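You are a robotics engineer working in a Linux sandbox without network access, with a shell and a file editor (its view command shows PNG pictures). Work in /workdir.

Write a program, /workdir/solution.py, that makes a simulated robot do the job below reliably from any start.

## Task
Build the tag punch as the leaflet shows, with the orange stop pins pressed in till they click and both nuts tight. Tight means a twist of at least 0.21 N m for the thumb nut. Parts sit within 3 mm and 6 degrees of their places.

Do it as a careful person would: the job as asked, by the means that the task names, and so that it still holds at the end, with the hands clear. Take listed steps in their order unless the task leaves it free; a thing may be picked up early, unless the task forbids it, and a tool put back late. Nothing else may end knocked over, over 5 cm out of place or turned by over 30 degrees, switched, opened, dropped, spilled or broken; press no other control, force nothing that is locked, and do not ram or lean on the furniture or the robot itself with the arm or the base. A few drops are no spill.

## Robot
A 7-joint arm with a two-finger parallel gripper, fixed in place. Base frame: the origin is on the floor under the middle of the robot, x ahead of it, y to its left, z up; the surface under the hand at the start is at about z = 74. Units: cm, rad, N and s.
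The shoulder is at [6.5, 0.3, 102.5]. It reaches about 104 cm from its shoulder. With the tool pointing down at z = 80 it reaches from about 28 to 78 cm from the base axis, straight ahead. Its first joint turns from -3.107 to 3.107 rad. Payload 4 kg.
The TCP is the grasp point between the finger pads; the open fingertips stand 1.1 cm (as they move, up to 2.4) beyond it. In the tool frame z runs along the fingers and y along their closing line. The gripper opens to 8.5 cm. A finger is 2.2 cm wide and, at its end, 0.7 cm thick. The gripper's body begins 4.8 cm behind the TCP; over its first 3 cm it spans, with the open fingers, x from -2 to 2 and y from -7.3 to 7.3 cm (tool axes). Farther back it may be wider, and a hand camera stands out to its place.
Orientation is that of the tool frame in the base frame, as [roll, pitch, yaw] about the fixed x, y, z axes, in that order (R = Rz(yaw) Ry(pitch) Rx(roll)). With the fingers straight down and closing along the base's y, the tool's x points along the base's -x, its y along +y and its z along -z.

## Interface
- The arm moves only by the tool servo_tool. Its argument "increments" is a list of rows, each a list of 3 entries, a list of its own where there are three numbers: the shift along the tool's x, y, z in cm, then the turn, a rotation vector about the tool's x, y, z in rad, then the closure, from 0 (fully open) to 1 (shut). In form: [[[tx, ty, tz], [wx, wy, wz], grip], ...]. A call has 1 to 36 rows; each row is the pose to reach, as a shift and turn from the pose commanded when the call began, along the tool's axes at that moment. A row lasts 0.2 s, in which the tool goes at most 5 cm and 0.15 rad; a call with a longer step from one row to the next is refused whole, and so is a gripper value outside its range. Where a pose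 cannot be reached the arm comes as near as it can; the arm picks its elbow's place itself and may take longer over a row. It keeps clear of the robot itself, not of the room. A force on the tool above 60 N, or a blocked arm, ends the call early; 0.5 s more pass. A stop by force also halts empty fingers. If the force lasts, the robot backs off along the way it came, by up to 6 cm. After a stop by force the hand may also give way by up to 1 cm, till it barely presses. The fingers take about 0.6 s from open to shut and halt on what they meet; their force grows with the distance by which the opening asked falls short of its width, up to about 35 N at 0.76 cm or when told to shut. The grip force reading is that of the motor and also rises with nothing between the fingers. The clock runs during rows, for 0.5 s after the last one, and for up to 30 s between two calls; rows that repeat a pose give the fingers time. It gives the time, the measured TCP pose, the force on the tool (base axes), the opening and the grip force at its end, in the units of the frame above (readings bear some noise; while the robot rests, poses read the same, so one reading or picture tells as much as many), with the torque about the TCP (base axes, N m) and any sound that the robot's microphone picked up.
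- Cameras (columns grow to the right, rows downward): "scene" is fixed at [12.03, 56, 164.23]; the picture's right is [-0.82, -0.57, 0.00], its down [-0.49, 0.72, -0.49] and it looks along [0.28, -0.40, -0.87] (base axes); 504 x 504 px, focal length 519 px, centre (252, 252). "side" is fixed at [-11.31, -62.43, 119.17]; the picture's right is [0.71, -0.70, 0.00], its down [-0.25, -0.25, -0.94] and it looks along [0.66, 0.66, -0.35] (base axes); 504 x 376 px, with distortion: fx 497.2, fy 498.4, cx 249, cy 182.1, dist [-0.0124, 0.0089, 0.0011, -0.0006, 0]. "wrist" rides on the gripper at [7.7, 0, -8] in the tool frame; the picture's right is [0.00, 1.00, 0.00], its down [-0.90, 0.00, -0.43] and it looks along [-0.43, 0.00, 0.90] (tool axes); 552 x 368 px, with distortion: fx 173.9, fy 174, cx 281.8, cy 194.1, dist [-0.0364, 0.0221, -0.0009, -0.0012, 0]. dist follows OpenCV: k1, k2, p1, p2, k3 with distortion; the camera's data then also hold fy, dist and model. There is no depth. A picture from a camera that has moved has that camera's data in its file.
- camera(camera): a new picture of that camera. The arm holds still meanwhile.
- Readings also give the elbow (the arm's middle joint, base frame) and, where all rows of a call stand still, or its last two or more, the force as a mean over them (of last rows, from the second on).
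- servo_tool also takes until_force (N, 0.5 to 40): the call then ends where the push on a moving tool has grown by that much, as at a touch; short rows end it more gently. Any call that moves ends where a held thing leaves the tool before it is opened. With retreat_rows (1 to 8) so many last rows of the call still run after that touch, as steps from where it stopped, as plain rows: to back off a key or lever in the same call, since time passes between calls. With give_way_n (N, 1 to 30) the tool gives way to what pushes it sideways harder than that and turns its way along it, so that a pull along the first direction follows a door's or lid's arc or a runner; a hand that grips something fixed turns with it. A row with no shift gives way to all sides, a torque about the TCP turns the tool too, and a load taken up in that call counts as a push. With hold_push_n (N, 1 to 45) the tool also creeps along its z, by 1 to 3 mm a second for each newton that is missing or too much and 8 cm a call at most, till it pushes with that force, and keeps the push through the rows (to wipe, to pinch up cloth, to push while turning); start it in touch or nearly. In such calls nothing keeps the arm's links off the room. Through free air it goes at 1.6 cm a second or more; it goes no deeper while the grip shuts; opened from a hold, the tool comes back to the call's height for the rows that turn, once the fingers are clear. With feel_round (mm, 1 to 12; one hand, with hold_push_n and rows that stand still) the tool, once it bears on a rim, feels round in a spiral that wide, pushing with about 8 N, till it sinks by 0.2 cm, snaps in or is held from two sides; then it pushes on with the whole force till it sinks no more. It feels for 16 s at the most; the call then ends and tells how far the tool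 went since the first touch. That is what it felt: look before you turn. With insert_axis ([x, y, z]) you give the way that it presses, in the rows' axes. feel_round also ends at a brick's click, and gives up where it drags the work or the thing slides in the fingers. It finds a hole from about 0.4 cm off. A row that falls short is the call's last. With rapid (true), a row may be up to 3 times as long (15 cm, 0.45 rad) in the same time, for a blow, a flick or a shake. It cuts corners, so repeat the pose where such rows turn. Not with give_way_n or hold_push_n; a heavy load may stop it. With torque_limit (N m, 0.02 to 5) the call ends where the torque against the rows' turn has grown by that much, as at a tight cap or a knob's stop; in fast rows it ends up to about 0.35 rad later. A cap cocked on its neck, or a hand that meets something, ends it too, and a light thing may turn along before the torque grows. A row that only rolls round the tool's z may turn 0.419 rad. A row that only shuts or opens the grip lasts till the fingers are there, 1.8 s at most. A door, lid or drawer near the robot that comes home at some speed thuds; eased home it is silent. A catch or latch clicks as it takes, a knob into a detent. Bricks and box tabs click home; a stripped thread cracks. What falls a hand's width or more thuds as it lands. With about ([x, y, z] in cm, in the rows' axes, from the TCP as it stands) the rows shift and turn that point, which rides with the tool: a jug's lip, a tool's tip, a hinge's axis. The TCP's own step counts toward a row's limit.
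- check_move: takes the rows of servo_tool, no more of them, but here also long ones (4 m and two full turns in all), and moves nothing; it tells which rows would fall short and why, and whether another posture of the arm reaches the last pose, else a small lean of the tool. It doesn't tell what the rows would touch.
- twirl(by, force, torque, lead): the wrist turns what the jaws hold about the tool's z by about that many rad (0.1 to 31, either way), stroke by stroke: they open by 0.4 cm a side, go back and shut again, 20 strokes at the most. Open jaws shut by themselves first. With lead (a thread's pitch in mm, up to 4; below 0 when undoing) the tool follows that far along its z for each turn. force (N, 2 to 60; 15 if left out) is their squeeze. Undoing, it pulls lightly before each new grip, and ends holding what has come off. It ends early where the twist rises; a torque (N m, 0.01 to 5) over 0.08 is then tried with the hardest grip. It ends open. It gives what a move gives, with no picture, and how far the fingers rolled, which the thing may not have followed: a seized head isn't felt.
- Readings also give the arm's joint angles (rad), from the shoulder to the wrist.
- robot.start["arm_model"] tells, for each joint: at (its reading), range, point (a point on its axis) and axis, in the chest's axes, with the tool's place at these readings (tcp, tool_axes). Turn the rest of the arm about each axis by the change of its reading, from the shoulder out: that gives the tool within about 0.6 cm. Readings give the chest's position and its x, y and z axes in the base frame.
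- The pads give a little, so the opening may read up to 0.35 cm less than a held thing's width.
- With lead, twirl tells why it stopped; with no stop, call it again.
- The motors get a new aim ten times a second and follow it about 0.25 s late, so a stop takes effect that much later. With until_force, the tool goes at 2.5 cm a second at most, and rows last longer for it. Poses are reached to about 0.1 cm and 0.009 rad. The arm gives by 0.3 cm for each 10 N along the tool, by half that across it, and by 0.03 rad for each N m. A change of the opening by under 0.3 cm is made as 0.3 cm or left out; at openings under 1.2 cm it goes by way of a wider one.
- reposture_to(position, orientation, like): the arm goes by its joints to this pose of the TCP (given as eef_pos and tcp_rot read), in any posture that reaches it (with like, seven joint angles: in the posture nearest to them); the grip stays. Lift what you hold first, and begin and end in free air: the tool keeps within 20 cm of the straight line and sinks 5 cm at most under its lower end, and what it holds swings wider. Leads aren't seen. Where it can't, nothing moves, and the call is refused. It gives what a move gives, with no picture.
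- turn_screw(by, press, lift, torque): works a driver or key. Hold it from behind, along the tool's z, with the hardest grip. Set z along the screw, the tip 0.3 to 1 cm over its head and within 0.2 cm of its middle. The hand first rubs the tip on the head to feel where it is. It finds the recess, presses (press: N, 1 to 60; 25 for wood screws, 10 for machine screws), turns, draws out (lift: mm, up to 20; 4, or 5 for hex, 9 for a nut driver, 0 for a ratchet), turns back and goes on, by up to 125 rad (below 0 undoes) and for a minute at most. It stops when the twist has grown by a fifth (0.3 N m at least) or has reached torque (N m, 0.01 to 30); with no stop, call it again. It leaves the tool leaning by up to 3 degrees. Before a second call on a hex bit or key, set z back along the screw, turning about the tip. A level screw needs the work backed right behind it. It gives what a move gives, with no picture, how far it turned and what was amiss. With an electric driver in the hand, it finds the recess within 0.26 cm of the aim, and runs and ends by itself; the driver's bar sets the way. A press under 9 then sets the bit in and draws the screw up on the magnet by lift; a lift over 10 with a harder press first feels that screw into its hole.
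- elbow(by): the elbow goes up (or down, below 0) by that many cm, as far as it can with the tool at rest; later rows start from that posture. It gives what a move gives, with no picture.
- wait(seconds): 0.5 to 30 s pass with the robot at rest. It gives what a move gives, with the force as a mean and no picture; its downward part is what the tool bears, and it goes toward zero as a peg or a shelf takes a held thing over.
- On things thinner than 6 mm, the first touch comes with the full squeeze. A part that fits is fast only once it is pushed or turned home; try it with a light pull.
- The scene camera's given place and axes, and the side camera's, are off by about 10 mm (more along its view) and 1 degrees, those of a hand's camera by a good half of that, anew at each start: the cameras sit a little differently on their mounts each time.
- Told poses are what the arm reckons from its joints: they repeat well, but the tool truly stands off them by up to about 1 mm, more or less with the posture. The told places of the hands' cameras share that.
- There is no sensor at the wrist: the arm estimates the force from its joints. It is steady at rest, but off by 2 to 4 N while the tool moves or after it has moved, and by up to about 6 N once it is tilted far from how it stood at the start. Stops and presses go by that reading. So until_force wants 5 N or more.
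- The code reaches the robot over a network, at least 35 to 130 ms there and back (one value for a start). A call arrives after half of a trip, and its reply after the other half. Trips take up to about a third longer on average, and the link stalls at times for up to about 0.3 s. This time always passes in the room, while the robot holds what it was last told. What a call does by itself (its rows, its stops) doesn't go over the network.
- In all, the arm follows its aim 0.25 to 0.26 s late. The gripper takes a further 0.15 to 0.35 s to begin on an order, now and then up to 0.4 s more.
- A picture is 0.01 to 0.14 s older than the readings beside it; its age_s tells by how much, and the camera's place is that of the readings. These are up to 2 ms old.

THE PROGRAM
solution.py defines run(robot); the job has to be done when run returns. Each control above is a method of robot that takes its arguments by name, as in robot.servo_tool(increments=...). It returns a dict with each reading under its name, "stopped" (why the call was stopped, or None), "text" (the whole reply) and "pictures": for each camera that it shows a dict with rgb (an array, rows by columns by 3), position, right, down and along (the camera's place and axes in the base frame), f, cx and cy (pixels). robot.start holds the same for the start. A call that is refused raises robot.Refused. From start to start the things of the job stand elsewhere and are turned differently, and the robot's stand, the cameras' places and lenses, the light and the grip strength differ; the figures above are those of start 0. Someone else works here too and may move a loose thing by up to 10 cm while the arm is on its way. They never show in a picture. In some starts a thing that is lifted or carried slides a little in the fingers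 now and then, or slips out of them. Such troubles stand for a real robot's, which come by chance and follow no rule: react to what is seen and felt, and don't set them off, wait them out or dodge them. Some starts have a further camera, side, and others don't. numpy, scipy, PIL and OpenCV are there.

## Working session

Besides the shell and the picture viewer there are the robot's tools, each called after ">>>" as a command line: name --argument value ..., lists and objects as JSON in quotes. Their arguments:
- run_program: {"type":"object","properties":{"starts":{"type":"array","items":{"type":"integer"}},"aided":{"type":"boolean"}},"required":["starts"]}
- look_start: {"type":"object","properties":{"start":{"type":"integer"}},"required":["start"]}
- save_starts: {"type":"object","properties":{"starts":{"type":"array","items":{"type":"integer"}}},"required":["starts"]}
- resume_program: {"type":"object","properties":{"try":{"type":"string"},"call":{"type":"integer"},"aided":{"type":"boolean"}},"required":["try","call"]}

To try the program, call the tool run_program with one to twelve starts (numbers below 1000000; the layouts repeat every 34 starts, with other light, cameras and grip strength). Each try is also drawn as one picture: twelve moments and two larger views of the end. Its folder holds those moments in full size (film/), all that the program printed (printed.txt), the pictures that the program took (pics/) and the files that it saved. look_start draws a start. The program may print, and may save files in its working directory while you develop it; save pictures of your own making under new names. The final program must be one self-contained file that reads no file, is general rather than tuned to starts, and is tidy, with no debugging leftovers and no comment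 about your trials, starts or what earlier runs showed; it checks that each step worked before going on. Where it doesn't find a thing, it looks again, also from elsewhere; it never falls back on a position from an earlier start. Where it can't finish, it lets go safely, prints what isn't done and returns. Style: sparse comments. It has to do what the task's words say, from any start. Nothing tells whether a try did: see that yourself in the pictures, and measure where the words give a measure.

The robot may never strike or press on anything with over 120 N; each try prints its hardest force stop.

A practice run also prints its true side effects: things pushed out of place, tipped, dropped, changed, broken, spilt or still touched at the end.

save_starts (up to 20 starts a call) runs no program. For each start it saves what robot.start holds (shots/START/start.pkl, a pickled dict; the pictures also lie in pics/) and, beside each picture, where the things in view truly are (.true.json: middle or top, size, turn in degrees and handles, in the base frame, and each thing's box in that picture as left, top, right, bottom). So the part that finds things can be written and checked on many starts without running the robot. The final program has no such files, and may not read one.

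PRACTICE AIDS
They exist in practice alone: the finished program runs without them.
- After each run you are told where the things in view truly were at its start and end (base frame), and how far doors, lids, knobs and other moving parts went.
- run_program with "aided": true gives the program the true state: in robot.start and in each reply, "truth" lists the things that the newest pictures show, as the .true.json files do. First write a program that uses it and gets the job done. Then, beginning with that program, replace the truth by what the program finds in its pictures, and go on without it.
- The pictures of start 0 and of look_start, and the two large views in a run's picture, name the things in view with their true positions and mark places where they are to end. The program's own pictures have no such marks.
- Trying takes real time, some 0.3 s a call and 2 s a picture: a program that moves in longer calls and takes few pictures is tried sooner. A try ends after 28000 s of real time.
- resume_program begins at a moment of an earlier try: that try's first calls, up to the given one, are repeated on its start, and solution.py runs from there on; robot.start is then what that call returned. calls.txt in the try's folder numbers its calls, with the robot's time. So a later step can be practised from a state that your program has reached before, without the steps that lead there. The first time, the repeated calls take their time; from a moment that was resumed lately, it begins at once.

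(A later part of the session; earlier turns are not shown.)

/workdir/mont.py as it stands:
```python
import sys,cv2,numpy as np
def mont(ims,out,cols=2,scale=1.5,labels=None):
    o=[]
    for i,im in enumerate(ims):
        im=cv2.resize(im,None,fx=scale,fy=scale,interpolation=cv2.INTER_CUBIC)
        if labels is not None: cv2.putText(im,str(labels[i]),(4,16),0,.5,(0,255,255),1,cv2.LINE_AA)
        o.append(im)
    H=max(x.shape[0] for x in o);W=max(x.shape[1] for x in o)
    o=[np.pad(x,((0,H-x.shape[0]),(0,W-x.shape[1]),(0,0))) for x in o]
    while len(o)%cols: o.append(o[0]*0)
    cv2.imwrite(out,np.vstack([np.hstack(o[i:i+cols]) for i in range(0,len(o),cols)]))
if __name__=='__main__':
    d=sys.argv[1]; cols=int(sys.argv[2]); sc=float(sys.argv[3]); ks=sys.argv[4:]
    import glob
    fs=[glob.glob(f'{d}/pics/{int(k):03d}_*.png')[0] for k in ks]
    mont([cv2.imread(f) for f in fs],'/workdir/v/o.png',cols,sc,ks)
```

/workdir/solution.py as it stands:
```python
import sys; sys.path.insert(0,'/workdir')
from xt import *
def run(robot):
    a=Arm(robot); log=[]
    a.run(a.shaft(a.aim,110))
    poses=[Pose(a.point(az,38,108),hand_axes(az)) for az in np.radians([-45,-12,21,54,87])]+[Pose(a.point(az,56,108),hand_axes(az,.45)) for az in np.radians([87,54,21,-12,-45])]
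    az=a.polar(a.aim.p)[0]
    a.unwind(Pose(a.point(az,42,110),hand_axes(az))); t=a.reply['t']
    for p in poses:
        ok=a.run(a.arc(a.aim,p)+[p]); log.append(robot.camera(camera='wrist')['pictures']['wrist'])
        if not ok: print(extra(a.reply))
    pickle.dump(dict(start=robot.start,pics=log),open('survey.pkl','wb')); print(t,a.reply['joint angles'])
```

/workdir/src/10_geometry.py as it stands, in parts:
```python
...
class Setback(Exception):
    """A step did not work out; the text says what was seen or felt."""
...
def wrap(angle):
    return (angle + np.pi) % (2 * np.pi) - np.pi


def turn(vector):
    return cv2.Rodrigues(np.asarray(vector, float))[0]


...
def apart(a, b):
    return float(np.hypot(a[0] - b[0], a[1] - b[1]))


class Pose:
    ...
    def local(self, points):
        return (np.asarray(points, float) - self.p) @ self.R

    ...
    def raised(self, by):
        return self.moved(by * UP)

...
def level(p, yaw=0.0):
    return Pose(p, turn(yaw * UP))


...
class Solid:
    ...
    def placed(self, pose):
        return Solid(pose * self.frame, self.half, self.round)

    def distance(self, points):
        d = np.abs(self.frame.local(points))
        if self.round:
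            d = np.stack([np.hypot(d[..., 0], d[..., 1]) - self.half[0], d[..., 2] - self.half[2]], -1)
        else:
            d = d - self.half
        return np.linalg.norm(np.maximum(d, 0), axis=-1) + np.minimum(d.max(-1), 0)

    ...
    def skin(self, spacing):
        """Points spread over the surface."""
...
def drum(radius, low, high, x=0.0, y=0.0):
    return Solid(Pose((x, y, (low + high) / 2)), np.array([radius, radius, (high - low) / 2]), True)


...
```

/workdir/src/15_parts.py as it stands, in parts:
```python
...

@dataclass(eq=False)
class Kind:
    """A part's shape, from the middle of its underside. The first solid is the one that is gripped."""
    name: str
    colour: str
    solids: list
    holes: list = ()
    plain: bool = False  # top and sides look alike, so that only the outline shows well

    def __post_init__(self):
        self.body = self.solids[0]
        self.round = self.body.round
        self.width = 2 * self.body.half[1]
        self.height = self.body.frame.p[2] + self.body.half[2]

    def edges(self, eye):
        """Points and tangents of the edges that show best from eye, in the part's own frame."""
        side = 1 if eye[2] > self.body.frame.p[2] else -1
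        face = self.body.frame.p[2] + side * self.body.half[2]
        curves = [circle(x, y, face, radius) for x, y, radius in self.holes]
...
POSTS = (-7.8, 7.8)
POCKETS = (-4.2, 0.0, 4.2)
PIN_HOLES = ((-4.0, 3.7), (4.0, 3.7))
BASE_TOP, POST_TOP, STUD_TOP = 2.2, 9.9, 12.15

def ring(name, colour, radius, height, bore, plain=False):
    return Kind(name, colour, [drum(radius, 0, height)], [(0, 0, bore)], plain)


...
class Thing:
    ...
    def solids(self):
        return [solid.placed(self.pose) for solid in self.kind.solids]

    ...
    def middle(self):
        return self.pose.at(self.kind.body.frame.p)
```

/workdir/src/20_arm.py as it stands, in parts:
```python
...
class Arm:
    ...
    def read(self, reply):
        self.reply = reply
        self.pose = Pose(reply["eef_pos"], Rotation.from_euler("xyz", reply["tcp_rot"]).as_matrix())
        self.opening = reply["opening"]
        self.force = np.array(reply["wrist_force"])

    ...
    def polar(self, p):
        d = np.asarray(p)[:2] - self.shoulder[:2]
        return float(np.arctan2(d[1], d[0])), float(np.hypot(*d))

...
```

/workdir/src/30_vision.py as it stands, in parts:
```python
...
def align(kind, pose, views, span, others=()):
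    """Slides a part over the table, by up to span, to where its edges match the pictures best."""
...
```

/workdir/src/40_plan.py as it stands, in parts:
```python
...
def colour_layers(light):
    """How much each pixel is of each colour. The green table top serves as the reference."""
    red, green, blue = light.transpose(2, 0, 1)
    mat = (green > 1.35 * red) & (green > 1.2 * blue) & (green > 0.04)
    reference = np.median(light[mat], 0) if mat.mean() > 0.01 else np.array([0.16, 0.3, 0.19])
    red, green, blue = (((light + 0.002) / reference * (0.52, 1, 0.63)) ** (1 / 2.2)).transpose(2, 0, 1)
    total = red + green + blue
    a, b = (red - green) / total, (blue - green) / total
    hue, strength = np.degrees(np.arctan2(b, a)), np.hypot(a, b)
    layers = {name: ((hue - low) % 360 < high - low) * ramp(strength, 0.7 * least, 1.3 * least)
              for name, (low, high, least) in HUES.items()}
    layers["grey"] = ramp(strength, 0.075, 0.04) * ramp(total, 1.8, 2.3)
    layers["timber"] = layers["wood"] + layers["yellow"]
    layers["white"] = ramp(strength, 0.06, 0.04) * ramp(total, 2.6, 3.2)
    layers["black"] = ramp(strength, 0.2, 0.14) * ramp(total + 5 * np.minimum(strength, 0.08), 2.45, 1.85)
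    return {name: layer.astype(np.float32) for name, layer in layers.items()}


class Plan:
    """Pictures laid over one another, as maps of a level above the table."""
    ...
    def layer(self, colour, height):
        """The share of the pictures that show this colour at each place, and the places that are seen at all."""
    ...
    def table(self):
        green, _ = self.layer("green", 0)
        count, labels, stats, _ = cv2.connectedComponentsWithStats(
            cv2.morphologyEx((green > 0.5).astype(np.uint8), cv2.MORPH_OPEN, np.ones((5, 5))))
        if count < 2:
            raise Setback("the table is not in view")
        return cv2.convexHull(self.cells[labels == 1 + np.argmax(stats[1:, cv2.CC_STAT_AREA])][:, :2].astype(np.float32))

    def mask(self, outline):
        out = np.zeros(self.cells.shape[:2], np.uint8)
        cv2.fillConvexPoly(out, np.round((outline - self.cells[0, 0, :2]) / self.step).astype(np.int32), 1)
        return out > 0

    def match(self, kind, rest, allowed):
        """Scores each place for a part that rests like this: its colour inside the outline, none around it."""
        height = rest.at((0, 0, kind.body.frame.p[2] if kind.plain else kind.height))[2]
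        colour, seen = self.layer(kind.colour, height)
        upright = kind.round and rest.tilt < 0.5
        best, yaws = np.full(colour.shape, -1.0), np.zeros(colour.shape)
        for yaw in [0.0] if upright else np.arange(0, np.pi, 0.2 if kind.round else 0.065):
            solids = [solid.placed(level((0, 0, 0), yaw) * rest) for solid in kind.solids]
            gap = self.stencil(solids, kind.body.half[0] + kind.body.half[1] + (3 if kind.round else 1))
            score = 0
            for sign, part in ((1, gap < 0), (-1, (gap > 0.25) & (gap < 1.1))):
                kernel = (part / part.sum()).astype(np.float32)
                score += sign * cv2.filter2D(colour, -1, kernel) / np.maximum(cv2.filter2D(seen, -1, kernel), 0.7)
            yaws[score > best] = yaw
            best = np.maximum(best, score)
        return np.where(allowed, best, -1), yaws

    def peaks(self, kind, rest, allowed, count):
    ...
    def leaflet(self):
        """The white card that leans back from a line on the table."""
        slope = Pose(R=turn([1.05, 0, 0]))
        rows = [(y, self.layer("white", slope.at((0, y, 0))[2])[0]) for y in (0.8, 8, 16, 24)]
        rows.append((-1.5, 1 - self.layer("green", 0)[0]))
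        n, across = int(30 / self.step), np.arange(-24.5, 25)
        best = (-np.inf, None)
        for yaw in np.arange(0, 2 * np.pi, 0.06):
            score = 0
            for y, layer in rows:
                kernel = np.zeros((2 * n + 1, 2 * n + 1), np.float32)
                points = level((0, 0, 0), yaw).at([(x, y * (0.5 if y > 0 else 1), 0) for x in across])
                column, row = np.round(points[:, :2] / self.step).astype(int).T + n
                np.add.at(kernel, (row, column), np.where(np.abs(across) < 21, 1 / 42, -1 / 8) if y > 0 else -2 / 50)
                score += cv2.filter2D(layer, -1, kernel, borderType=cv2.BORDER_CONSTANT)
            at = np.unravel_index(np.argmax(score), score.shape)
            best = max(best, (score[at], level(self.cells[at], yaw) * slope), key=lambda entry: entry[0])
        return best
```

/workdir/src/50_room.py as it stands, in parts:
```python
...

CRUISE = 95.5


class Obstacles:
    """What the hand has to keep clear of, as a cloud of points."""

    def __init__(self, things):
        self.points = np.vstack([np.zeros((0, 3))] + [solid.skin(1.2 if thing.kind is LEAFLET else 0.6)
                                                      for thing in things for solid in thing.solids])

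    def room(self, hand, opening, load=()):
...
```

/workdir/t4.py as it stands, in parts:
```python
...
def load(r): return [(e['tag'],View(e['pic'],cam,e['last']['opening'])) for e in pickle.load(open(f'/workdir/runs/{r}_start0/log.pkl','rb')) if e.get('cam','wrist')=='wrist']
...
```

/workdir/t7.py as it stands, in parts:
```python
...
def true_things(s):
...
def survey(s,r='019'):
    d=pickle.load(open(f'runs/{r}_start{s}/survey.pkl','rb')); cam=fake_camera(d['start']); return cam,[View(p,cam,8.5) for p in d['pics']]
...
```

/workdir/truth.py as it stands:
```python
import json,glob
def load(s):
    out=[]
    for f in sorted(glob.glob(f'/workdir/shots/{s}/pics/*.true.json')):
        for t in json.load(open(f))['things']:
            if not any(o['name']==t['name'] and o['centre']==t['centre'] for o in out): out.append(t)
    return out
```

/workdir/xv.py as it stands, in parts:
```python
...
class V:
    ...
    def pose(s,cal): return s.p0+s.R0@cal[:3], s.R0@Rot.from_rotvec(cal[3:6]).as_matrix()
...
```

View /workdir/v/o.png

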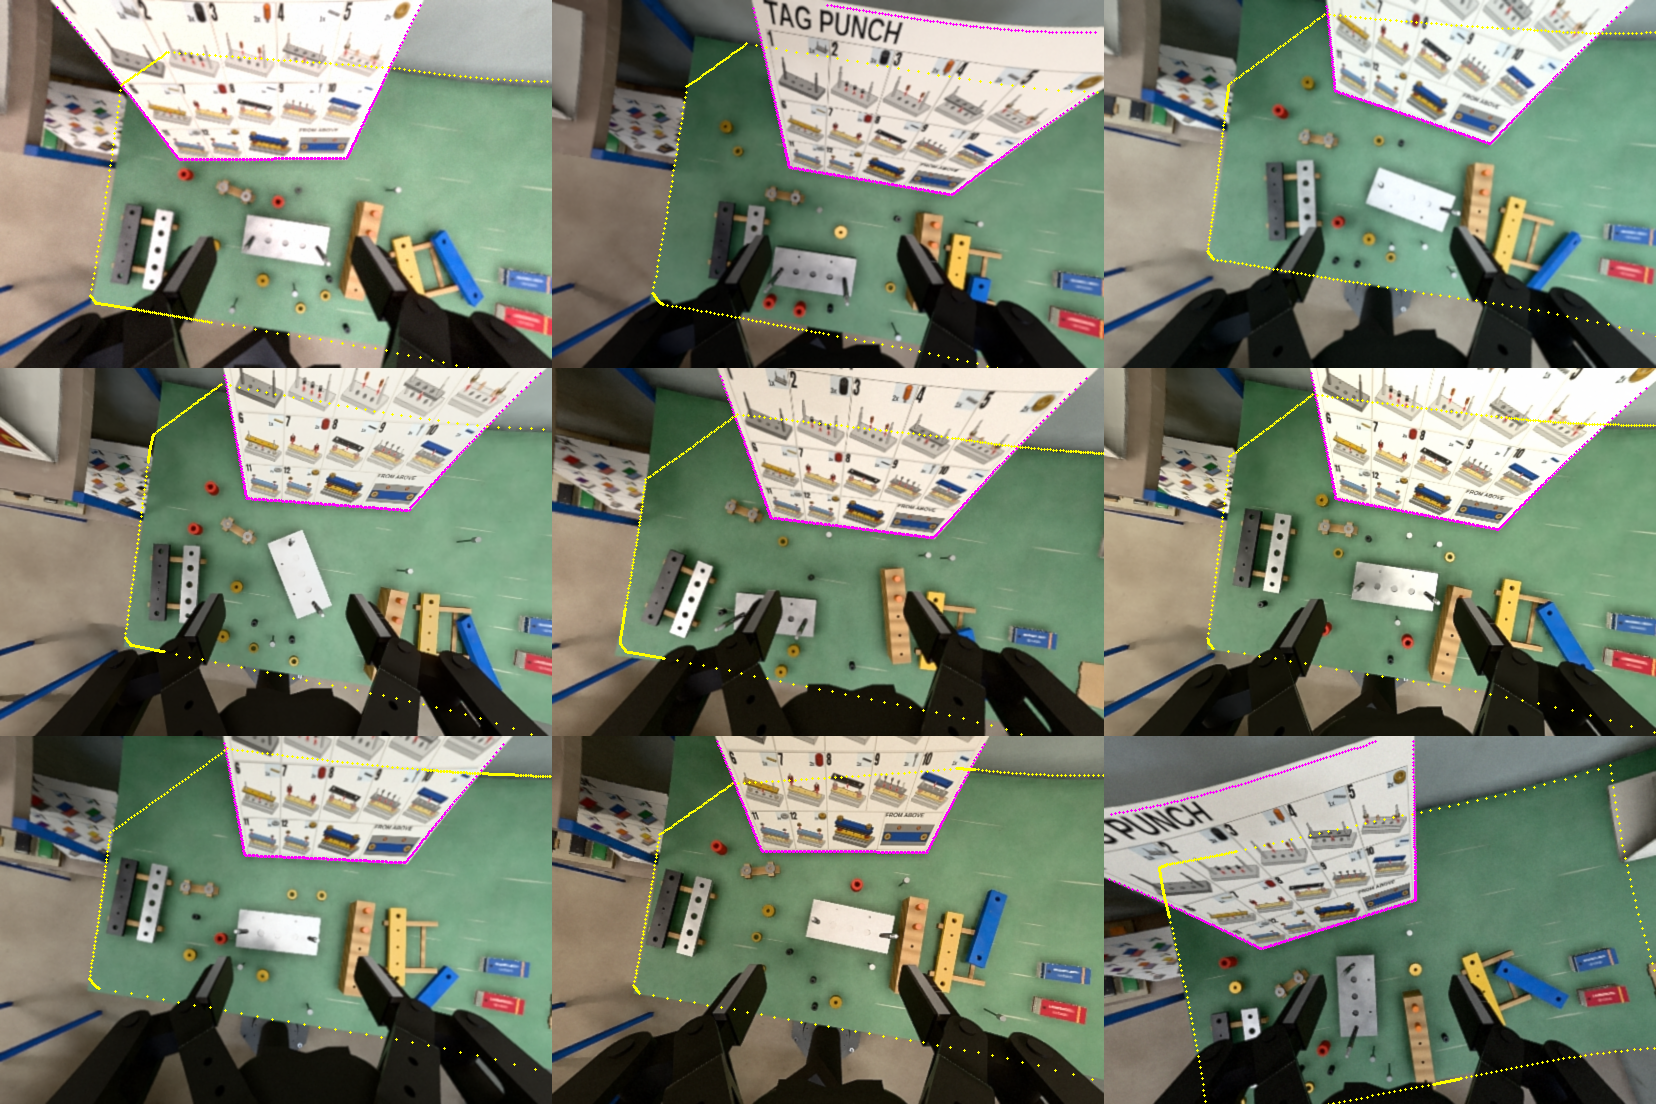

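```bash
cd /workdir && cat > t11.py <<'E'
from t7 import *
import time
ims=[]
def lying(kind,tilt=np.pi/2):
    p=Pose(R=turn([0,tilt,0])); return p.raised(-min(s.placed(p).skin(.3)[:,2].min() for s in kind.solids))
REST={BLOCK:0,DIE_PLATE:1.2,STRIPPER:1.2,PUNCH_PLATE:1.2,HEAD_PLATE:.6,PIN:3.6,WASHER:1.1,SPRING:0,NUT:0,COLLAR:0,BUTTON:0,PUNCH:0}
N={PIN:2,WASHER:2,SPRING:2,NUT:2,COLLAR:2,BUTTON:3,PUNCH:3}
for s in map(int,sys.argv[1:]):
    cam,vs=survey(s); T=true_things(s)
    b,sup=fit(BASE,T[0].pose,vs,[.1,.1,.01,.003,.003,.01],reaches=(8,6,4,3,2,1.5,1.5),calibrate=True)
    plan=Plan(vs,(35,10),85,.5); hull=plan.table(); lf=Thing(LEAFLET,fit(LEAFLET,plan.leaflet()[1],vs,[1,.5,.5,.02,.001,.03],reaches=(8,6,4,3,2))[0])
    t0=time.time()
    found=[Thing(BASE,b),lf]; out=[]
    big=Plan(vs,b.p,62,.4,lf.solids); small=Plan(vs,b.p,62,.25,lf.solids)
    for kind,z in REST.items():
        plan=small if kind.round else big
        ok=plan.mask(hull)
        for t in found:
            if not t.kind.round and t.kind is not LEAFLET and not(kind is PIN and t.kind is BLOCK):
                so=t.solids[0]; ok&=so.distance(plan.cells+(so.frame.p[2]-74)*UP)>.3
        oth=[x for t in found if not t.kind.round for x in t.solids]
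        n=N.get(kind,1); r=[]
        for sc,p in plan.peaks(kind,Pose((0,0,z)),ok,n+(3 if kind.round else 1)):
            q,sup=fit(kind,p,vs,[.3,.3,.01,1e-3,1e-3,1e-3] if kind.round else [.5,.5,.6,.25,.08,.04],oth,reaches=(2,1.5,1.5) if kind.round else (6,5,4,3,2,1.5))
            e=min([apart(q.p,t.pose.p) for t in T if t.kind is kind],default=9)
            r.append((sc,sup,q,e))
        out.append(kind.name+': '+' '.join('%.2f/%.2f%s'%(a,c,'(%.2f)'%e if e<1 else '') for a,c,q,e in r)+('' if kind.round else ' z%.2f t%.0f'%(r[0][2].p[2]-74,np.degrees(r[0][2].tilt))))
        found+=[Thing(kind,x[2]) for x in sorted(r,key=lambda x:-x[0]-x[1])[:n]]
    print(s,round(time.time()-t0,1),*out,sep='\n   ')
E
python3 t11.py 1 2 3 16
```

```text
1
   10.1
   pin block: 0.61/0.89 0.30/0.13 z-0.02 t0
   die plate: 0.89/1.00(0.08) 0.70/0.54 z1.22 t0
   stripper plate: 0.79/0.99(0.08) 0.20/0.20 z1.18 t1
   punch plate: 0.68/0.64(0.08) 0.47/0.26 z1.65 t13
   head plate: 0.89/0.67(0.39) 0.35/0.35 z0.55 t7
   stop pin: 0.93/0.76 0.90/0.84 0.26/0.19 0.17/0.22 0.17/0.17
   washer: 0.90/0.95 0.87/0.90(0.14) 0.65/0.20 0.60/0.37 0.58/0.18
   rubber spring: 0.84/0.93(0.11) 0.84/0.94(0.12) 0.51/0.42 0.36/0.29 0.29/0.31
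   thumb nut: 0.80/1.00 0.75/0.99 0.65/0.36 0.64/0.44 0.27/0.36
   spacer collar: 0.95/0.95(0.10) 0.94/0.91(0.13) 0.63/0.38 0.58/0.35 0.28/0.40
   die button: 0.81/0.71(0.15) 0.72/0.73(0.11) 0.69/0.70(0.12) 0.46/0.27 0.42/0.24 0.41/0.31
   hole punch: 0.88/0.95(0.13) 0.87/0.95(0.14) 0.86/0.97(0.13) 0.84/0.00 0.79/0.62 0.77/0.00
2
   9.6
   pin block: 0.63/0.90 0.30/0.10 z0.00 t0
   die plate: 0.84/1.00(0.18) 0.67/0.20 z1.22 t0
   stripper plate: 0.78/1.00(0.14) 0.18/0.16 z1.17 t0
   punch plate: 0.63/0.65(0.24) 0.58/0.05 z1.66 t13
   head plate: 0.83/0.99(0.16) 0.36/0.31 z0.92 t6
   stop pin: 0.85/0.80 0.84/0.86 0.39/0.18 0.26/0.27 0.23/0.09
   washer: 0.86/0.93 0.82/0.90(0.14) 0.67/0.24 0.63/0.34 0.59/0.27
   rubber spring: 0.91/0.97(0.14) 0.90/0.97(0.13) 0.49/0.36 0.37/0.37 0.17/0.22
   thumb nut: 0.82/0.88 0.72/0.42 0.70/0.99 0.67/0.40 0.16/0.32
   spacer collar: 0.95/0.89(0.14) 0.93/0.92(0.10) 0.54/0.38 0.43/0.36 0.19/0.40
   die button: 0.83/0.78(0.14) 0.78/0.78(0.15) 0.78/0.74(0.16) 0.48/0.09 0.44/0.18 0.43/0.19
   hole punch: 0.93/0.95(0.19) 0.92/0.91(0.18) 0.88/0.36 0.88/0.06 0.85/0.45 0.85/0.94(0.12)
3
   9.3
   pin block: 0.61/0.92 0.31/0.11 z-0.04 t0
   die plate: 0.87/1.00(0.07) 0.69/0.16 z1.22 t0
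   stripper plate: 0.79/0.99(0.11) 0.17/0.15 z1.15 t0
   punch plate: 0.73/0.65(0.06) 0.39/0.28 z1.64 t13
   head plate: 0.85/0.72(0.31) 0.36/0.45 z0.24 t8
   stop pin: 0.84/0.88 0.83/0.83 0.25/0.29 0.23/0.26 0.18/0.34
   washer: 0.91/0.81 0.90/0.78(0.17) 0.74/0.50 0.70/0.33 0.65/0.26
   rubber spring: 0.90/0.98(0.13) 0.78/0.97(0.10) 0.49/0.36 0.37/0.41 0.21/0.23
   thumb nut: 0.91/0.94 0.89/0.99 0.66/0.42 0.65/0.33 0.35/0.20
   spacer collar: 0.97/0.98(0.10) 0.96/0.90(0.15) 0.68/0.40 0.65/0.38 0.41/0.26
   die button: 0.81/0.75(0.12) 0.80/0.73(0.11) 0.72/0.74(0.13) 0.48/0.25 0.43/0.30 0.40/0.34
   hole punch: 0.94/0.96(0.13) 0.91/0.96(0.07) 0.91/0.00 0.85/0.97(0.13) 0.81/0.17 0.80/0.26
16
   9.4
   pin block: 0.62/0.94 0.22/0.21 z-0.01 t0
   die plate: 0.86/1.00(0.08) 0.66/0.32 z1.19 t0
   stripper plate: 0.81/1.00(0.05) 0.12/0.19 z1.17 t0
   punch plate: 0.70/0.81(0.06) 0.62/0.09 z1.17 t1
   head plate: 0.91/1.00(0.07) 0.30/0.14 z0.61 t4
   stop pin: 0.67/0.89 0.66/0.92 0.64/0.19 0.56/0.26 0.32/0.05
   washer: 0.86/0.94(0.09) 0.85/0.94 0.71/0.25 0.57/0.55 0.57/0.28
   rubber spring: 0.87/0.96(0.10) 0.78/0.88(0.07) 0.47/0.41 0.27/0.43 0.01/0.25
   thumb nut: 0.76/0.99 0.65/0.45 0.63/0.50 0.39/1.00 0.15/0.22
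   spacer collar: 0.82/1.00(0.09) 0.82/1.00(0.10) 0.50/0.35 0.28/0.38 0.17/0.43
   die button: 0.83/0.78(0.08) 0.81/0.77(0.07) 0.76/0.79(0.07) 0.50/0.00 0.46/0.19 0.45/0.21
   hole punch: 0.95/0.99(0.08) 0.91/1.00(0.10) 0.88/0.97(0.08) 0.85/0.37 0.84/0.39 0.83/0.31
```

```bash
cd /workdir
python3 - <<'E'
from t7 import *
o=[]
for s in range(34):
    b=true_things(s)[0].pose
    r=[np.hypot(*(b.at((x,y,0))[:2]-(6.5,.3))) for x,y in ((-7.8,0),(7.8,0),(-4,3.7),(4,3.7))]
    az=np.arctan2(b.p[1]-.3,b.p[0]-6.5)
    o.append('%d: r%.0f-%.0f rel%.0f'%(s,min(r),max(r),np.degrees(wrap(b.yaw-az))))
print(' | '.join(o))
ims=[]
for r in ('016','018','015'):
    for e in pickle.load(open(f'runs/{r}_start0/log.pkl','rb')):
        if e['tag'].startswith('washer') and len(ims)<3: ims.append(np.asarray(e['pic']['rgb'])[60:330,130:430,::-1].copy())
import mont; mont.mont(ims,'v/o.png',3,1.8)
E
cat runs/018_start0/solution.py | head -40; df -h /workdir | tail -1; du -sh runs
```

```text
0: r38-47 rel-123 | 1: r47-52 rel-98 | 2: r39-45 rel-106 | 3: r54-61 rel75 | 4: r49-63 rel27 | 5: r45-52 rel-113 | 6: r52-57 rel-98 | 7: r56-61 rel-97 | 8: r57-62 rel-98 | 9: r45-51 rel78 | 10: r59-64 rel-99 | 11: r52-59 rel-109 | 12: r35-51 rel171 | 13: r57-62 rel-98 | 14: r53-57 rel-98 | 15: r36-41 rel93 | 16: r36-52 rel173 | 17: r59-66 rel-109 | 18: r46-61 rel-13 | 19: r37-52 rel162 | 20: r41-45 rel93 | 21: r66-69 rel-90 | 22: r45-59 rel-21 | 23: r47-52 rel-98 | 24: r54-59 rel-98 | 25: r50-54 rel-93 | 26: r50-64 rel-24 | 27: r51-56 rel-102 | 28: r38-54 rel177 | 29: r41-44 rel-92 | 30: r56-63 rel-109 | 31: r42-49 rel76 | 32: r49-57 rel-115 | 33: r58-64 rel-106
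import sys; sys.path.insert(0,'/workdir')
from x1 import *
def run(robot):
    x=X(robot,'/workdir/runs/016_start0/s10.pkl'); a=x.arm
    def measure():
        a.aim=a.pose; a.jaws(0); y0=a.pose.yaw; t0=a.reply['ft_torque'][2]; out=[]
        for k in range(14):
            a.follow([a.aim*Pose(R=turn([0,0,.006]))]*3,touching=True); out.append('(%.3f %.2f)'%(wrap(y0-a.pose.yaw),a.reply['ft_torque'][2]-t0))
        print('meas',t0,*out,extra(a.reply)); a.jaws(4.4)
    try:
        x.held=None; a.closure=1-4.45/8.5; x.done.append(Thing(NUT,x.base.pose*level((-7.8,0,10.4))))
        measure()
        a.move(a.aim.raised(4)); a.run(a.shaft(a.aim,108)); print(a.reply['joint angles']); a.unwind(Pose(a.point(0.2,42,108),hand_axes(0.2))); print(a.reply['t'])
        x.pick(NUT,.3); e=np.array([7.8,0,12.1]); yaw=np.pi/2
        x.hover(e,yaw,(2,.5)); x.down(e,yaw,0); x.slide(e+[0,0,-.5],yaw,-1.,.15)
        a.line(a.aim.raised(.2),touching=True)
        for tq in (.3,.3,.3,.3,.3):
            a.read(robot.twirl(by=31,force=20,torque=tq,lead=1.25)); print(x.base.pose.local(a.pose.p),a.reply['t'],a.reply['stopped'],a.reply['fingers rolled'],a.reply['joint angles'])
            if a.reply['stopped']: break
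        measure()
        for tq in (.4,.5,.7,1.):
            a.read(robot.twirl(by=3,force=20,torque=tq,lead=1.25)); print(tq,x.base.pose.local(a.pose.p),a.reply['t'],extra(a.reply)[1:])
        a.aim=a.pose; a.move(a.aim.raised(8)); x.see_base(x.look('end'))
    finally: x.finish()
/dev/vda        252G  2.0G   80G   3% /
462M	runs
```

View /workdir/v/o.png

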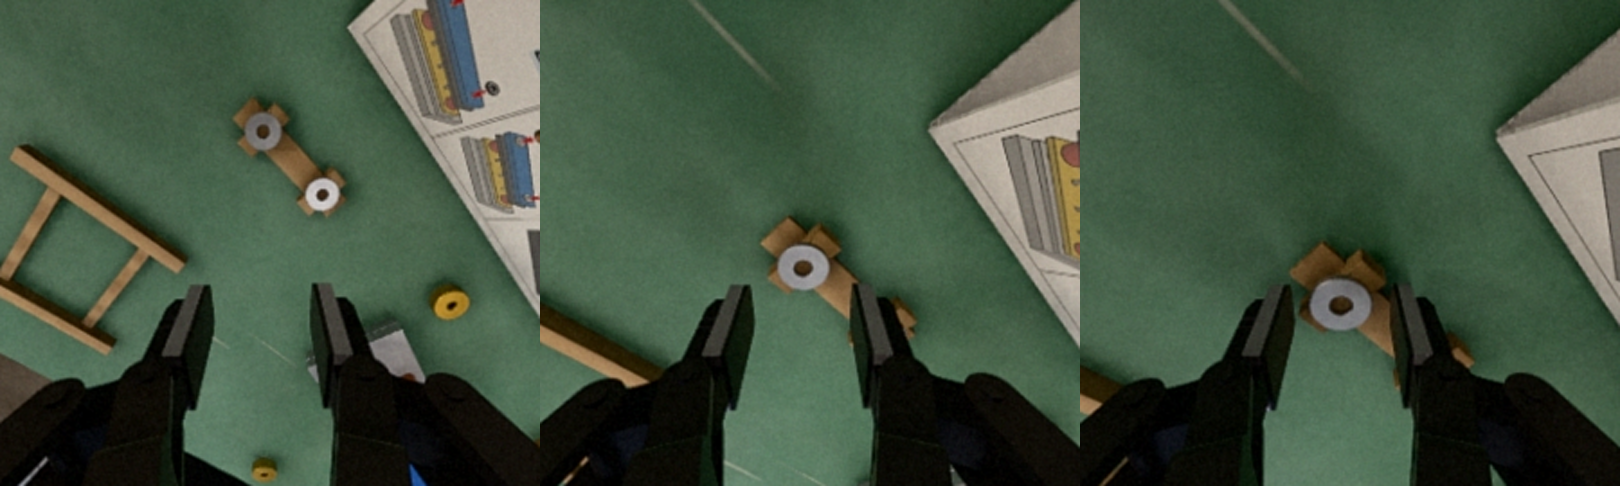

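```bash
cd /workdir && python3 - <<'E'
s=open('src/15_parts.py').read()
a=s.index('def ring('); b=s.index('@dataclass(eq=False)\nclass Thing')
s=s[:a]+'''def ring(name, colour, radius, height, bore, **more):
    return Kind(name, colour, [drum(radius, 0, height)], [(0, 0, bore)], **more)


def plate(name, colour, height, bore=None, **more):
    holes = [(x, 0, 0.64) for x in POSTS] + [(x, 0, bore) for x in POCKETS if bore]
    return Kind(name, colour, [box((-9.7, 9.7), (-2, 2), (0, height))], holes, stand=1.2, **more)


BASE = Kind("base", "other", [box((-10, 10), (-4.0, 5.2), (0, BASE_TOP))]
            + [drum(0.6, BASE_TOP, POST_TOP, x) for x in POSTS]
            + [drum(0.29, STUD_TOP - 0.1, STUD_TOP, x) for x in POSTS],
            [(x, 0, 0.84) for x in POCKETS] + [(x, y, 0.33) for x, y in PIN_HOLES])
BUTTON = ring("die button", "black", 0.8, 1.8, 0.37, plain=True, grip=0.75)
COLLAR = ring("spacer collar", "yellow", 1.17, 0.8, 0.67, grip=0.12)
SPRING = ring("rubber spring", "red", 1.36, 2.4, 0.7, plain=True, grip=0.5, squeeze=0.45)
WASHER = ring("washer", "grey", 1.17, 0.4, 0.46, stand=1.1, grip=0.04)
NUT = ring("thumb nut", "yellow", 1.46, 1.5, 0.47, grip=0.3)
PIN = Kind("stop pin", "orange", [drum(0.68, 0.8, 2.6), drum(0.28, 0, 0.8)], plain=True, stand=3.6, grip=1.25)
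PUNCH = Kind("hole punch", "grey", [drum(0.62, 3.9, 4.75), drum(0.25, 0, 3.9)], grip=3.95)
DIE_PLATE = plate("die plate", "grey", 0.8, 0.86)
STRIPPER = plate("stripper plate", "yellow", 0.8, 0.36)
PUNCH_PLATE = plate("punch plate", "black", 0.8, 0.32, plain=True)
HEAD_PLATE = plate("head plate", "blue", 1.2, grip=0.3)
BLOCK = Kind("pin block", "timber", [box((-11.5, 11.5), (-2.2, 2.2), (0, 4.4))])
LEAFLET = Kind("leaflet", "white", [box((-21, 21), (0, 29.7), (-0.3, 0))])


'''+s[b:]
s=s.replace('''so that only the outline shows well
''','''so that only the outline shows well
    stand: float = 0.0  # height of the rack or block that it is laid out on
    grip: float = 0.15  # height of the fingertips above its underside
    squeeze: float = 9.0
''')
s=s.replace('''        return self.pose.at(self.kind.body.frame.p)
''','''        return self.pose.at(self.kind.body.frame.p)


@dataclass(eq=False)
class Seat:
    """A part's place in the base's frame."""
    kind: Kind
    x: float
    y: float
    z: float
    gates: tuple  # heights at which it may catch on its way down
    catch: float  # how far off it may be and still go in
    drop: float = 0.0  # the last of the way, where the fingers cannot follow

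    def pose(self, z, spin=0.0):
        return level((self.x, self.y, z), spin)


ON_POSTS = (STUD_TOP, POST_TOP)
SEATS = [*[Seat(BUTTON, x, 0, 1.2, (BASE_TOP,), 0.05, 0.42) for x in POCKETS],
         *[Seat(PIN, x, y, 1.4, (BASE_TOP,), 0.09) for x, y in PIN_HOLES],
         Seat(DIE_PLATE, 0, 0, 2.2, (*ON_POSTS, 3.0), 0.08),
         *[Seat(COLLAR, x, 0, 3.0, ON_POSTS, 0.1, 2.1) for x in POSTS],
         Seat(STRIPPER, 0, 0, 3.8, ON_POSTS, 0.08),
         *[Seat(SPRING, x, 0, 4.6, ON_POSTS, 0.1, 0.15) for x in POSTS],
         Seat(PUNCH_PLATE, 0, 0, 7.0, ON_POSTS, 0.08),
         *[Seat(PUNCH, x, 0, 4.0, (7.8, 4.6), 0.08, 0.1) for x in POCKETS],
         Seat(HEAD_PLATE, 0, 0, 8.8, ON_POSTS, 0.08),
         *[Seat(WASHER, x, 0, 10.0, (STUD_TOP,), 0.1, 0.15) for x in POSTS],
         *[Seat(NUT, x, 0, 11.07, (STUD_TOP,), 0.1) for x in POSTS]]
''')
open('src/15_parts.py','w').write(s)
s=open('src/40_plan.py').read()
s=s.replace('''    layers["timber"] =''','''    layers["other"] = 1 - layers["green"]
    layers["timber"] =''').replace('''1 - self.layer("green", 0)[0]''','''self.layer("other", 0)[0]''')
s=s.replace('''        return best
''','''        return best[1]
''')
open('src/40_plan.py','w').write(s)
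E
cat > src/45_bench.py <<'E'


# ---------------------------------------------------------------- what stands on the table

FIXED = 1e-3
WIDE = (8, 6, 4, 3, 2, 1.5, 1.5)


def solids_of(things):
    return [solid for thing in things for solid in thing.solids]


def settle(kind, pose, views, others):
    """Fits a part that rests near this pose. A plate may lie aslant."""
    if kind.round:
        return fit(kind, pose, views, [0.3, 0.3, 0.01, FIXED, FIXED, FIXED], others, (2, 1.5, 1.5))
    best = fit(kind, pose, views, [0.5, 0.5, 0.05, FIXED, FIXED, 0.04], others, WIDE[2:])
    if kind is not BLOCK and 0.2 < best[1] < (0.75 if kind.plain else 0.97):
        for roll, pitch in [(roll, pitch) for roll in (0, -0.3, 0.3) for pitch in (0, -0.09, 0.09)]:
            guess = level((*best[0].p[:2], TABLE + 0.6), best[0].yaw) * Pose(R=turn([roll, pitch, 0]))
            tried = fit(kind, guess, views, [0.5, 0.5, 0.6, 0.2, 0.06, 0.04], others, WIDE[1:])
            if tried[1] > best[1] + 0.02:
                best = tried
            if best[1] > 0.97:
                break
    return best


class Bench:
    def __init__(self):
        self.base = self.leaflet = self.outline = None
        self.loose, self.fitted, self.clutter = [], [], np.zeros((0, 3))

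    def stack(self, base=None):
        return [Thing(part.kind, (base or self.base.pose) * part.pose) for part in self.fitted]

    def things(self, but=None):
        return [thing for thing in [self.base, self.leaflet, *self.stack(), *self.loose] if thing is not but]

    def screens(self, near, but=None):
        """The solids that may hide a part at this place."""
        return solids_of(thing for thing in self.things(but) if apart(thing.middle, near) < 22)

    def obstacles(self, but=None):
        return Obstacles(self.things(but), self.clutter)

    def lay_out(self, views, calibrate):
        """Finds the table top, the leaflet and the base; the base serves to calibrate the camera."""
        plan = Plan(views, (35, 10), 85, 0.5)
        self.outline, leaflet = plan.table(), plan.leaflet()
        plan = Plan(views, (35, 10), 85, 0.5, Thing(LEAFLET, leaflet).solids)
        camera = views[0].camera
        mount, found = camera.mount, []
        for _, pose in plan.peaks(BASE, Pose(), plan.mask(self.outline), 5):
            middle = pose.at(BASE.body.frame.p * (1, 1, 0))
            for flip in (0, np.pi):
                guess = level(middle, pose.yaw + flip) * Pose(BASE.body.frame.p * (-1, -1, 0))
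                camera.mount = mount
                found.append((*fit(BASE, guess, views, [0.5, 0.5, 0.01, FIXED, FIXED, 0.03], solids_of(self.stack(guess)),
                                   WIDE, calibrate=calibrate), camera.mount))
        pose, support, camera.mount = max(found, key=lambda entry: entry[1])
        note("base", [round(entry[1], 2) for entry in found], pose.p, round(pose.yaw, 3))  #D
        if support < 0.6:
            camera.mount = mount
            raise Setback("the base is not to be seen")
        self.base = Thing(BASE, pose)
        self.leaflet = Thing(LEAFLET, fit(LEAFLET, leaflet, views, [1, 0.5, 0.5, 0.02, FIXED, 0.03], (), WIDE[:5])[0])

    def take_stock(self, views, kinds):
        """Finds these loose parts, the large ones first, and what else lies about."""
        self.loose = []
        coarse, fine = (Plan(views, self.base.pose.p, 64, step, self.leaflet.solids) for step in (0.4, 0.25))
        for kind in sorted(dict.fromkeys(kinds), key=lambda kind: kind.round):
            plan, count = fine if kind.round else coarse, kinds.count(kind)
            covered = [thing for thing in [self.base, *self.loose] if (kind, thing.kind) != (PIN, BLOCK)]
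            allowed = plan.mask(self.outline) & ~plan.under(covered, 0.3)
            found = []
            for match, pose in plan.peaks(kind, Pose(kind.stand * UP), allowed, count + (7 if kind.round else 1)):
                if match > 0.25:
                    pose, support = settle(kind, pose, views, self.screens(pose.p))
                    found.append((support + 0.4 * match, support, pose))
            found.sort(key=lambda entry: -entry[0])
            note("  ", kind.name, *["%.2f" % entry[1] for entry in found[:count + 1]], end=";")  #D
            self.loose += [Thing(kind, pose) for _, support, pose in found[:count] if support > 0.55]
        self.clutter = np.zeros((0, 3))
        for colour, height in (("wood", 1.2), ("red", 2.4), ("blue", 2.4)):
            shown = (coarse.layer(colour, height)[0] > 0.5) & coarse.mask(self.outline) & ~coarse.under(self.things(), 0.4)
            shown = cv2.morphologyEx(shown.astype(np.uint8), cv2.MORPH_OPEN, np.ones((2, 2))) > 0
            self.clutter = np.vstack([self.clutter, coarse.cells[shown] + (height - 0.4) * UP])
        note("clutter", len(self.clutter))  #D

    def refit(self, thing, views):
        """Corrects a loose part's pose by close pictures."""
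        kind, others = thing.kind, self.screens(thing.middle, thing)
        pose = align(kind, thing.pose, views, 0.5, others)
        slack = [0.3, 0.3, 0.005, FIXED, FIXED, FIXED if kind.round else 0.03]
        if kind is HEAD_PLATE or (not kind.round and pose.tilt > 0.02):
            slack[2:5] = 0.2, 0.1, 0.03
        pose, support = fit(kind, pose, views, slack, others)
        note("[%.2f %s]" % (support, (pose.p - thing.pose.p).round(2)), end=" ")  #D
        snap(views[-1], kind, pose, others)  #D
        if support < 0.45:
            raise Setback(f"the {kind.name} is not where it was seen")
        thing.pose = pose

    def refit_base(self, views, load=(), calibrate=False):
        others = self.screens(self.base.middle, self.base) + list(load)
        pose, support = fit(BASE, self.base.pose, views, [0.2, 0.2, 0.003, 1e-4, 1e-4, 0.02], others, calibrate=calibrate)
        note("base[%.2f %s %.3f]" % (support, self.base.pose.local(pose.p)[:2].round(2), wrap(pose.yaw - self.base.pose.yaw)), end=" ")  #D
        if support < 0.45:
            raise Setback("the base is not where it was seen")
        self.base.pose = pose
E
python3 - <<'E'
s=open('/workdir/src/40_plan.py').read()
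s=s.replace('''    def match(self''','''    def under(self, things, margin):
        out = np.zeros(self.cells.shape[:2], bool)
        for thing in things:
            body = thing.solids[0]
            if thing.kind is not LEAFLET:
                out |= body.distance(self.cells + (body.frame.p[2] - TABLE) * UP) < margin
        return out

    def match(self''')
open('/workdir/src/40_plan.py','w').write(s)
s=open('/workdir/src/50_room.py').read()
s=s.replace('''CRUISE = 95.5


''','').replace('''    def __init__(self, things):
        self.points = np.vstack([np.zeros((0, 3))] + [solid.skin(1.2 if thing.kind is LEAFLET else 0.6)
                                                      for thing in things for solid in thing.solids])
''','''    def __init__(self, things, clutter):
        solids = [(solid, 1.2 if thing.kind is LEAFLET else 0.6) for thing in things for solid in thing.solids]
        solids += [(drum(0.4, POST_TOP, STUD_TOP, x).placed(thing.pose), 0.6)
                   for thing in things if thing.kind is BASE for x in POSTS]
        self.points = np.vstack([clutter] + [solid.skin(spacing) for solid, spacing in solids])
''')
open('/workdir/src/50_room.py','w').write(s)
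s=open('/workdir/xt.py').read()
s=s.replace("sys.path.insert(0,'/workdir')","sys.path.insert(0,'/workdir')\nnote=print\ndef snap(*a): pass")
open('/workdir/xt.py','w').write(s)
E
cat > t12.py <<'E'
from t7 import *
import time
for s in map(int,sys.argv[1:]):
    cam,vs=survey(s); T=true_things(s); t0=time.time()
    b=Bench(); b.lay_out(vs,True); t1=time.time(); b.take_stock(vs,[BLOCK]+[x.kind for x in SEATS])
    h=[t for t in b.loose if t.kind is HEAD_PLATE]
    print('==',s,len(b.loose),'worst %.2f'%max(min([apart(t.middle,u.middle) for u in b.loose+[b.base] if u.kind is t.kind],default=9) for t in T),'head tilt',[(round(np.degrees(t.pose.tilt)),round(t.solids[0].skin(1)[:,2].min()-74,2)) for t in h],'t %.1f %.1f'%(t1-t0,time.time()-t1), 'nuts r',[round(cam.arm.polar(t.pose.p)[1]) for t in b.loose if t.kind is NUT])
E
python3 t12.py 1 2 3 4 5 6 8 10 16
```

```text
base [0.48, 0.89, 0.31, 0.31, 0.2, 0.25, 0.26, 0.28, 0.31, 0.41] [34.927 38.605 73.995] -0.784
   pin block 0.90 0.10;   die plate 1.00 0.67;   stripper plate 0.99;   punch plate 0.88 0.27;   head plate 0.96 0.43;   die button 0.71 0.72 0.71 0.33;   stop pin 0.83 0.75 0.19;   spacer collar 0.95 0.92 0.37;   rubber spring 0.94 0.93 0.41;   hole punch 0.97 0.95 0.95 0.62;   washer 0.95 0.89 0.47;   thumb nut 1.00 0.99 0.34;clutter 1738
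== 1 21 worst 0.18 head tilt [(13, np.float64(-0.01))] t 7.9 17.3 nuts r [39, 50]
base [0.47, 0.92, 0.27, 0.29, 0.3, 0.32, 0.28, 0.26, 0.21, 0.19] [25.714 36.185 73.993] -0.774
   pin block 0.91 0.08;   die plate 1.00 0.51;   stripper plate 1.00;   punch plate 0.85 0.14;   head plate 0.99 0.36;   die button 0.77 0.78 0.74 0.34;   stop pin 0.89 0.80 0.28;   spacer collar 0.90 0.89 0.38;   rubber spring 0.97 0.96 0.37;   hole punch 0.95 0.93 0.94 0.50;   washer 0.94 0.90 0.33;   thumb nut 0.99 0.88 0.32;clutter 1301
== 2 21 worst 0.19 head tilt [(6, np.float64(-0.03))] t 7.9 16.8 nuts r [51, 82]
base [0.88, 0.45, 0.4, 0.38, 0.19, 0.21, 0.13, 0.12, 0.23, 0.21] [45.34  43.643 73.997] 2.148
   pin block 0.91 0.09;   die plate 1.00 0.54;   stripper plate 0.99;   punch plate 0.82 0.19;   head plate 0.94 0.17;   die button 0.75 0.73 0.74 0.33;   stop pin 0.88 0.83;   spacer collar 0.98 0.91 0.40;   rubber spring 0.98 0.98 0.37;   hole punch 0.96 0.96 0.97 0.26;   washer 0.81 0.79 0.50;   thumb nut 0.99 0.92 0.30;clutter 2372
== 3 21 worst 0.17 head tilt [(25, np.float64(-0.02))] t 7.3 15.1 nuts r [48, 90]
base [0.92, 0.5, 0.32, 0.29, 0.44, 0.38, 0.22, 0.23, 0.19, 0.2] [42.848 42.912 73.993] 1.319
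   pin block 0.91 0.09;   die plate 1.00 0.64;   stripper plate 0.99;   punch plate 0.90 0.19;   head plate 0.96 0.46;   die button 0.85 0.84 0.81 0.45;   stop pin 0.85 0.83;   spacer collar 0.97 0.96 0.39;   rubber spring 0.96 0.93 0.40;   hole punch 0.98 0.96 0.97 0.51;   washer 0.90 0.87 0.47;   thumb nut 0.96 0.99 0.29;clutter 1305
== 4 21 worst 0.15 head tilt [(18, np.float64(0.04))] t 7.6 16.0 nuts r [54, 43]
base [0.48, 0.92, 0.31, 0.32, 0.24, 0.21, 0.31, 0.19, 0.28, 0.3] [20.085 45.867 73.995] -0.708
   pin block 0.89 0.07;   die plate 1.00 0.37;   stripper plate 0.99;   punch plate 0.83 0.32;   head plate 0.99 0.43;   die button 0.79 0.78 0.78 0.29;   stop pin 0.88 0.88;   spacer collar 1.00 0.96 0.45;   rubber spring 0.98 0.93 0.42;   hole punch 0.94 0.93 0.89 0.70;   washer 0.87 0.84 0.43;   thumb nut 1.00 1.00 0.34;clutter 1239
== 5 21 worst 0.21 head tilt [(6, np.float64(-0.04))] t 7.2 16.2 nuts r [34, 38]
base [0.46, 0.93, 0.31, 0.3, 0.32, 0.34, 0.24, 0.17, 0.13, 0.15] [38.501 42.108 73.995] -0.786
   pin block 0.90 0.13;   die plate 1.00 0.58;   stripper plate 1.00;   punch plate 0.88 0.18;   head plate 0.99 0.46;   die button 0.85 0.82 0.78 0.29;   stop pin 0.93 0.91;   spacer collar 0.99 0.96 0.41;   rubber spring 0.96 0.95 0.42;   hole punch 1.00 0.98 0.97 0.85;   washer 0.91 0.87 0.49;   thumb nut 0.98 1.00;clutter 1848
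== 6 21 worst 0.09 head tilt [(4, np.float64(-0.01))] t 7.4 14.5 nuts r [77, 50]
base [0.44, 0.92, 0.3, 0.29, 0.2, 0.21, 0.31, 0.31, 0.05, 0.15] [38.645 47.771 73.992] -0.74
   pin block 0.90 0.10;   die plate 1.00 0.47;   stripper plate 0.99;   punch plate 0.82 0.17;   head plate 0.97 0.46;   die button 0.79 0.75 0.71 0.37;   stop pin 0.88 0.87;   spacer collar 0.83 0.82 0.39;   rubber spring 0.95 0.95 0.37;   hole punch 0.99 0.99 0.98 0.62;   washer 0.92 0.88 0.39;   thumb nut 1.00 1.00 0.26;clutter 1969
== 8 21 worst 0.21 head tilt [(0, np.float64(0.03))] t 6.5 14.5 nuts r [48, 58]
base [0.47, 0.9, 0.4, 0.4, 0.2, 0.19, 0.1, 0.23, 0.31, 0.34] [44.445 46.452 73.98 ] -0.832
   pin block 0.90 0.08;   die plate 1.00 0.38;   stripper plate 0.99;   punch plate 0.91 0.20;   head plate 0.99 0.45;   die button 0.88 0.84 0.85 0.33;   stop pin 0.95 0.87;   spacer collar 0.97 0.95 0.41;   rubber spring 0.98 0.89 0.44;   hole punch 0.98 0.97 0.96 0.54;   washer 0.87 0.80 0.54;   thumb nut 0.97 0.99;clutter 2741
== 10 21 worst 0.19 head tilt [(6, np.float64(-0.02))] t 6.0 13.4 nuts r [67, 42]
base [0.94, 0.47, 0.36, 0.38, 0.31, 0.28, 0.27, 0.27, 0.23, 0.24] [50.742 -1.152 73.991] 2.98
   pin block 0.95;   die plate 1.00 0.56;   stripper plate 1.00;   punch plate 0.81 0.15;   head plate 1.00 0.50;   die button 0.78 0.78 0.79 0.40;   stop pin 0.92 0.89 0.26;   spacer collar 1.00 1.00 0.36;   rubber spring 0.96 0.88 0.42;   hole punch 0.98 0.99 0.97 0.40;   washer 0.94 0.94 0.53;   thumb nut 0.99 1.00;clutter 611
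== 16 21 worst 0.10 head tilt [(4, np.float64(0.02))] t 6.5 13.7 nuts r [60, 51]
```

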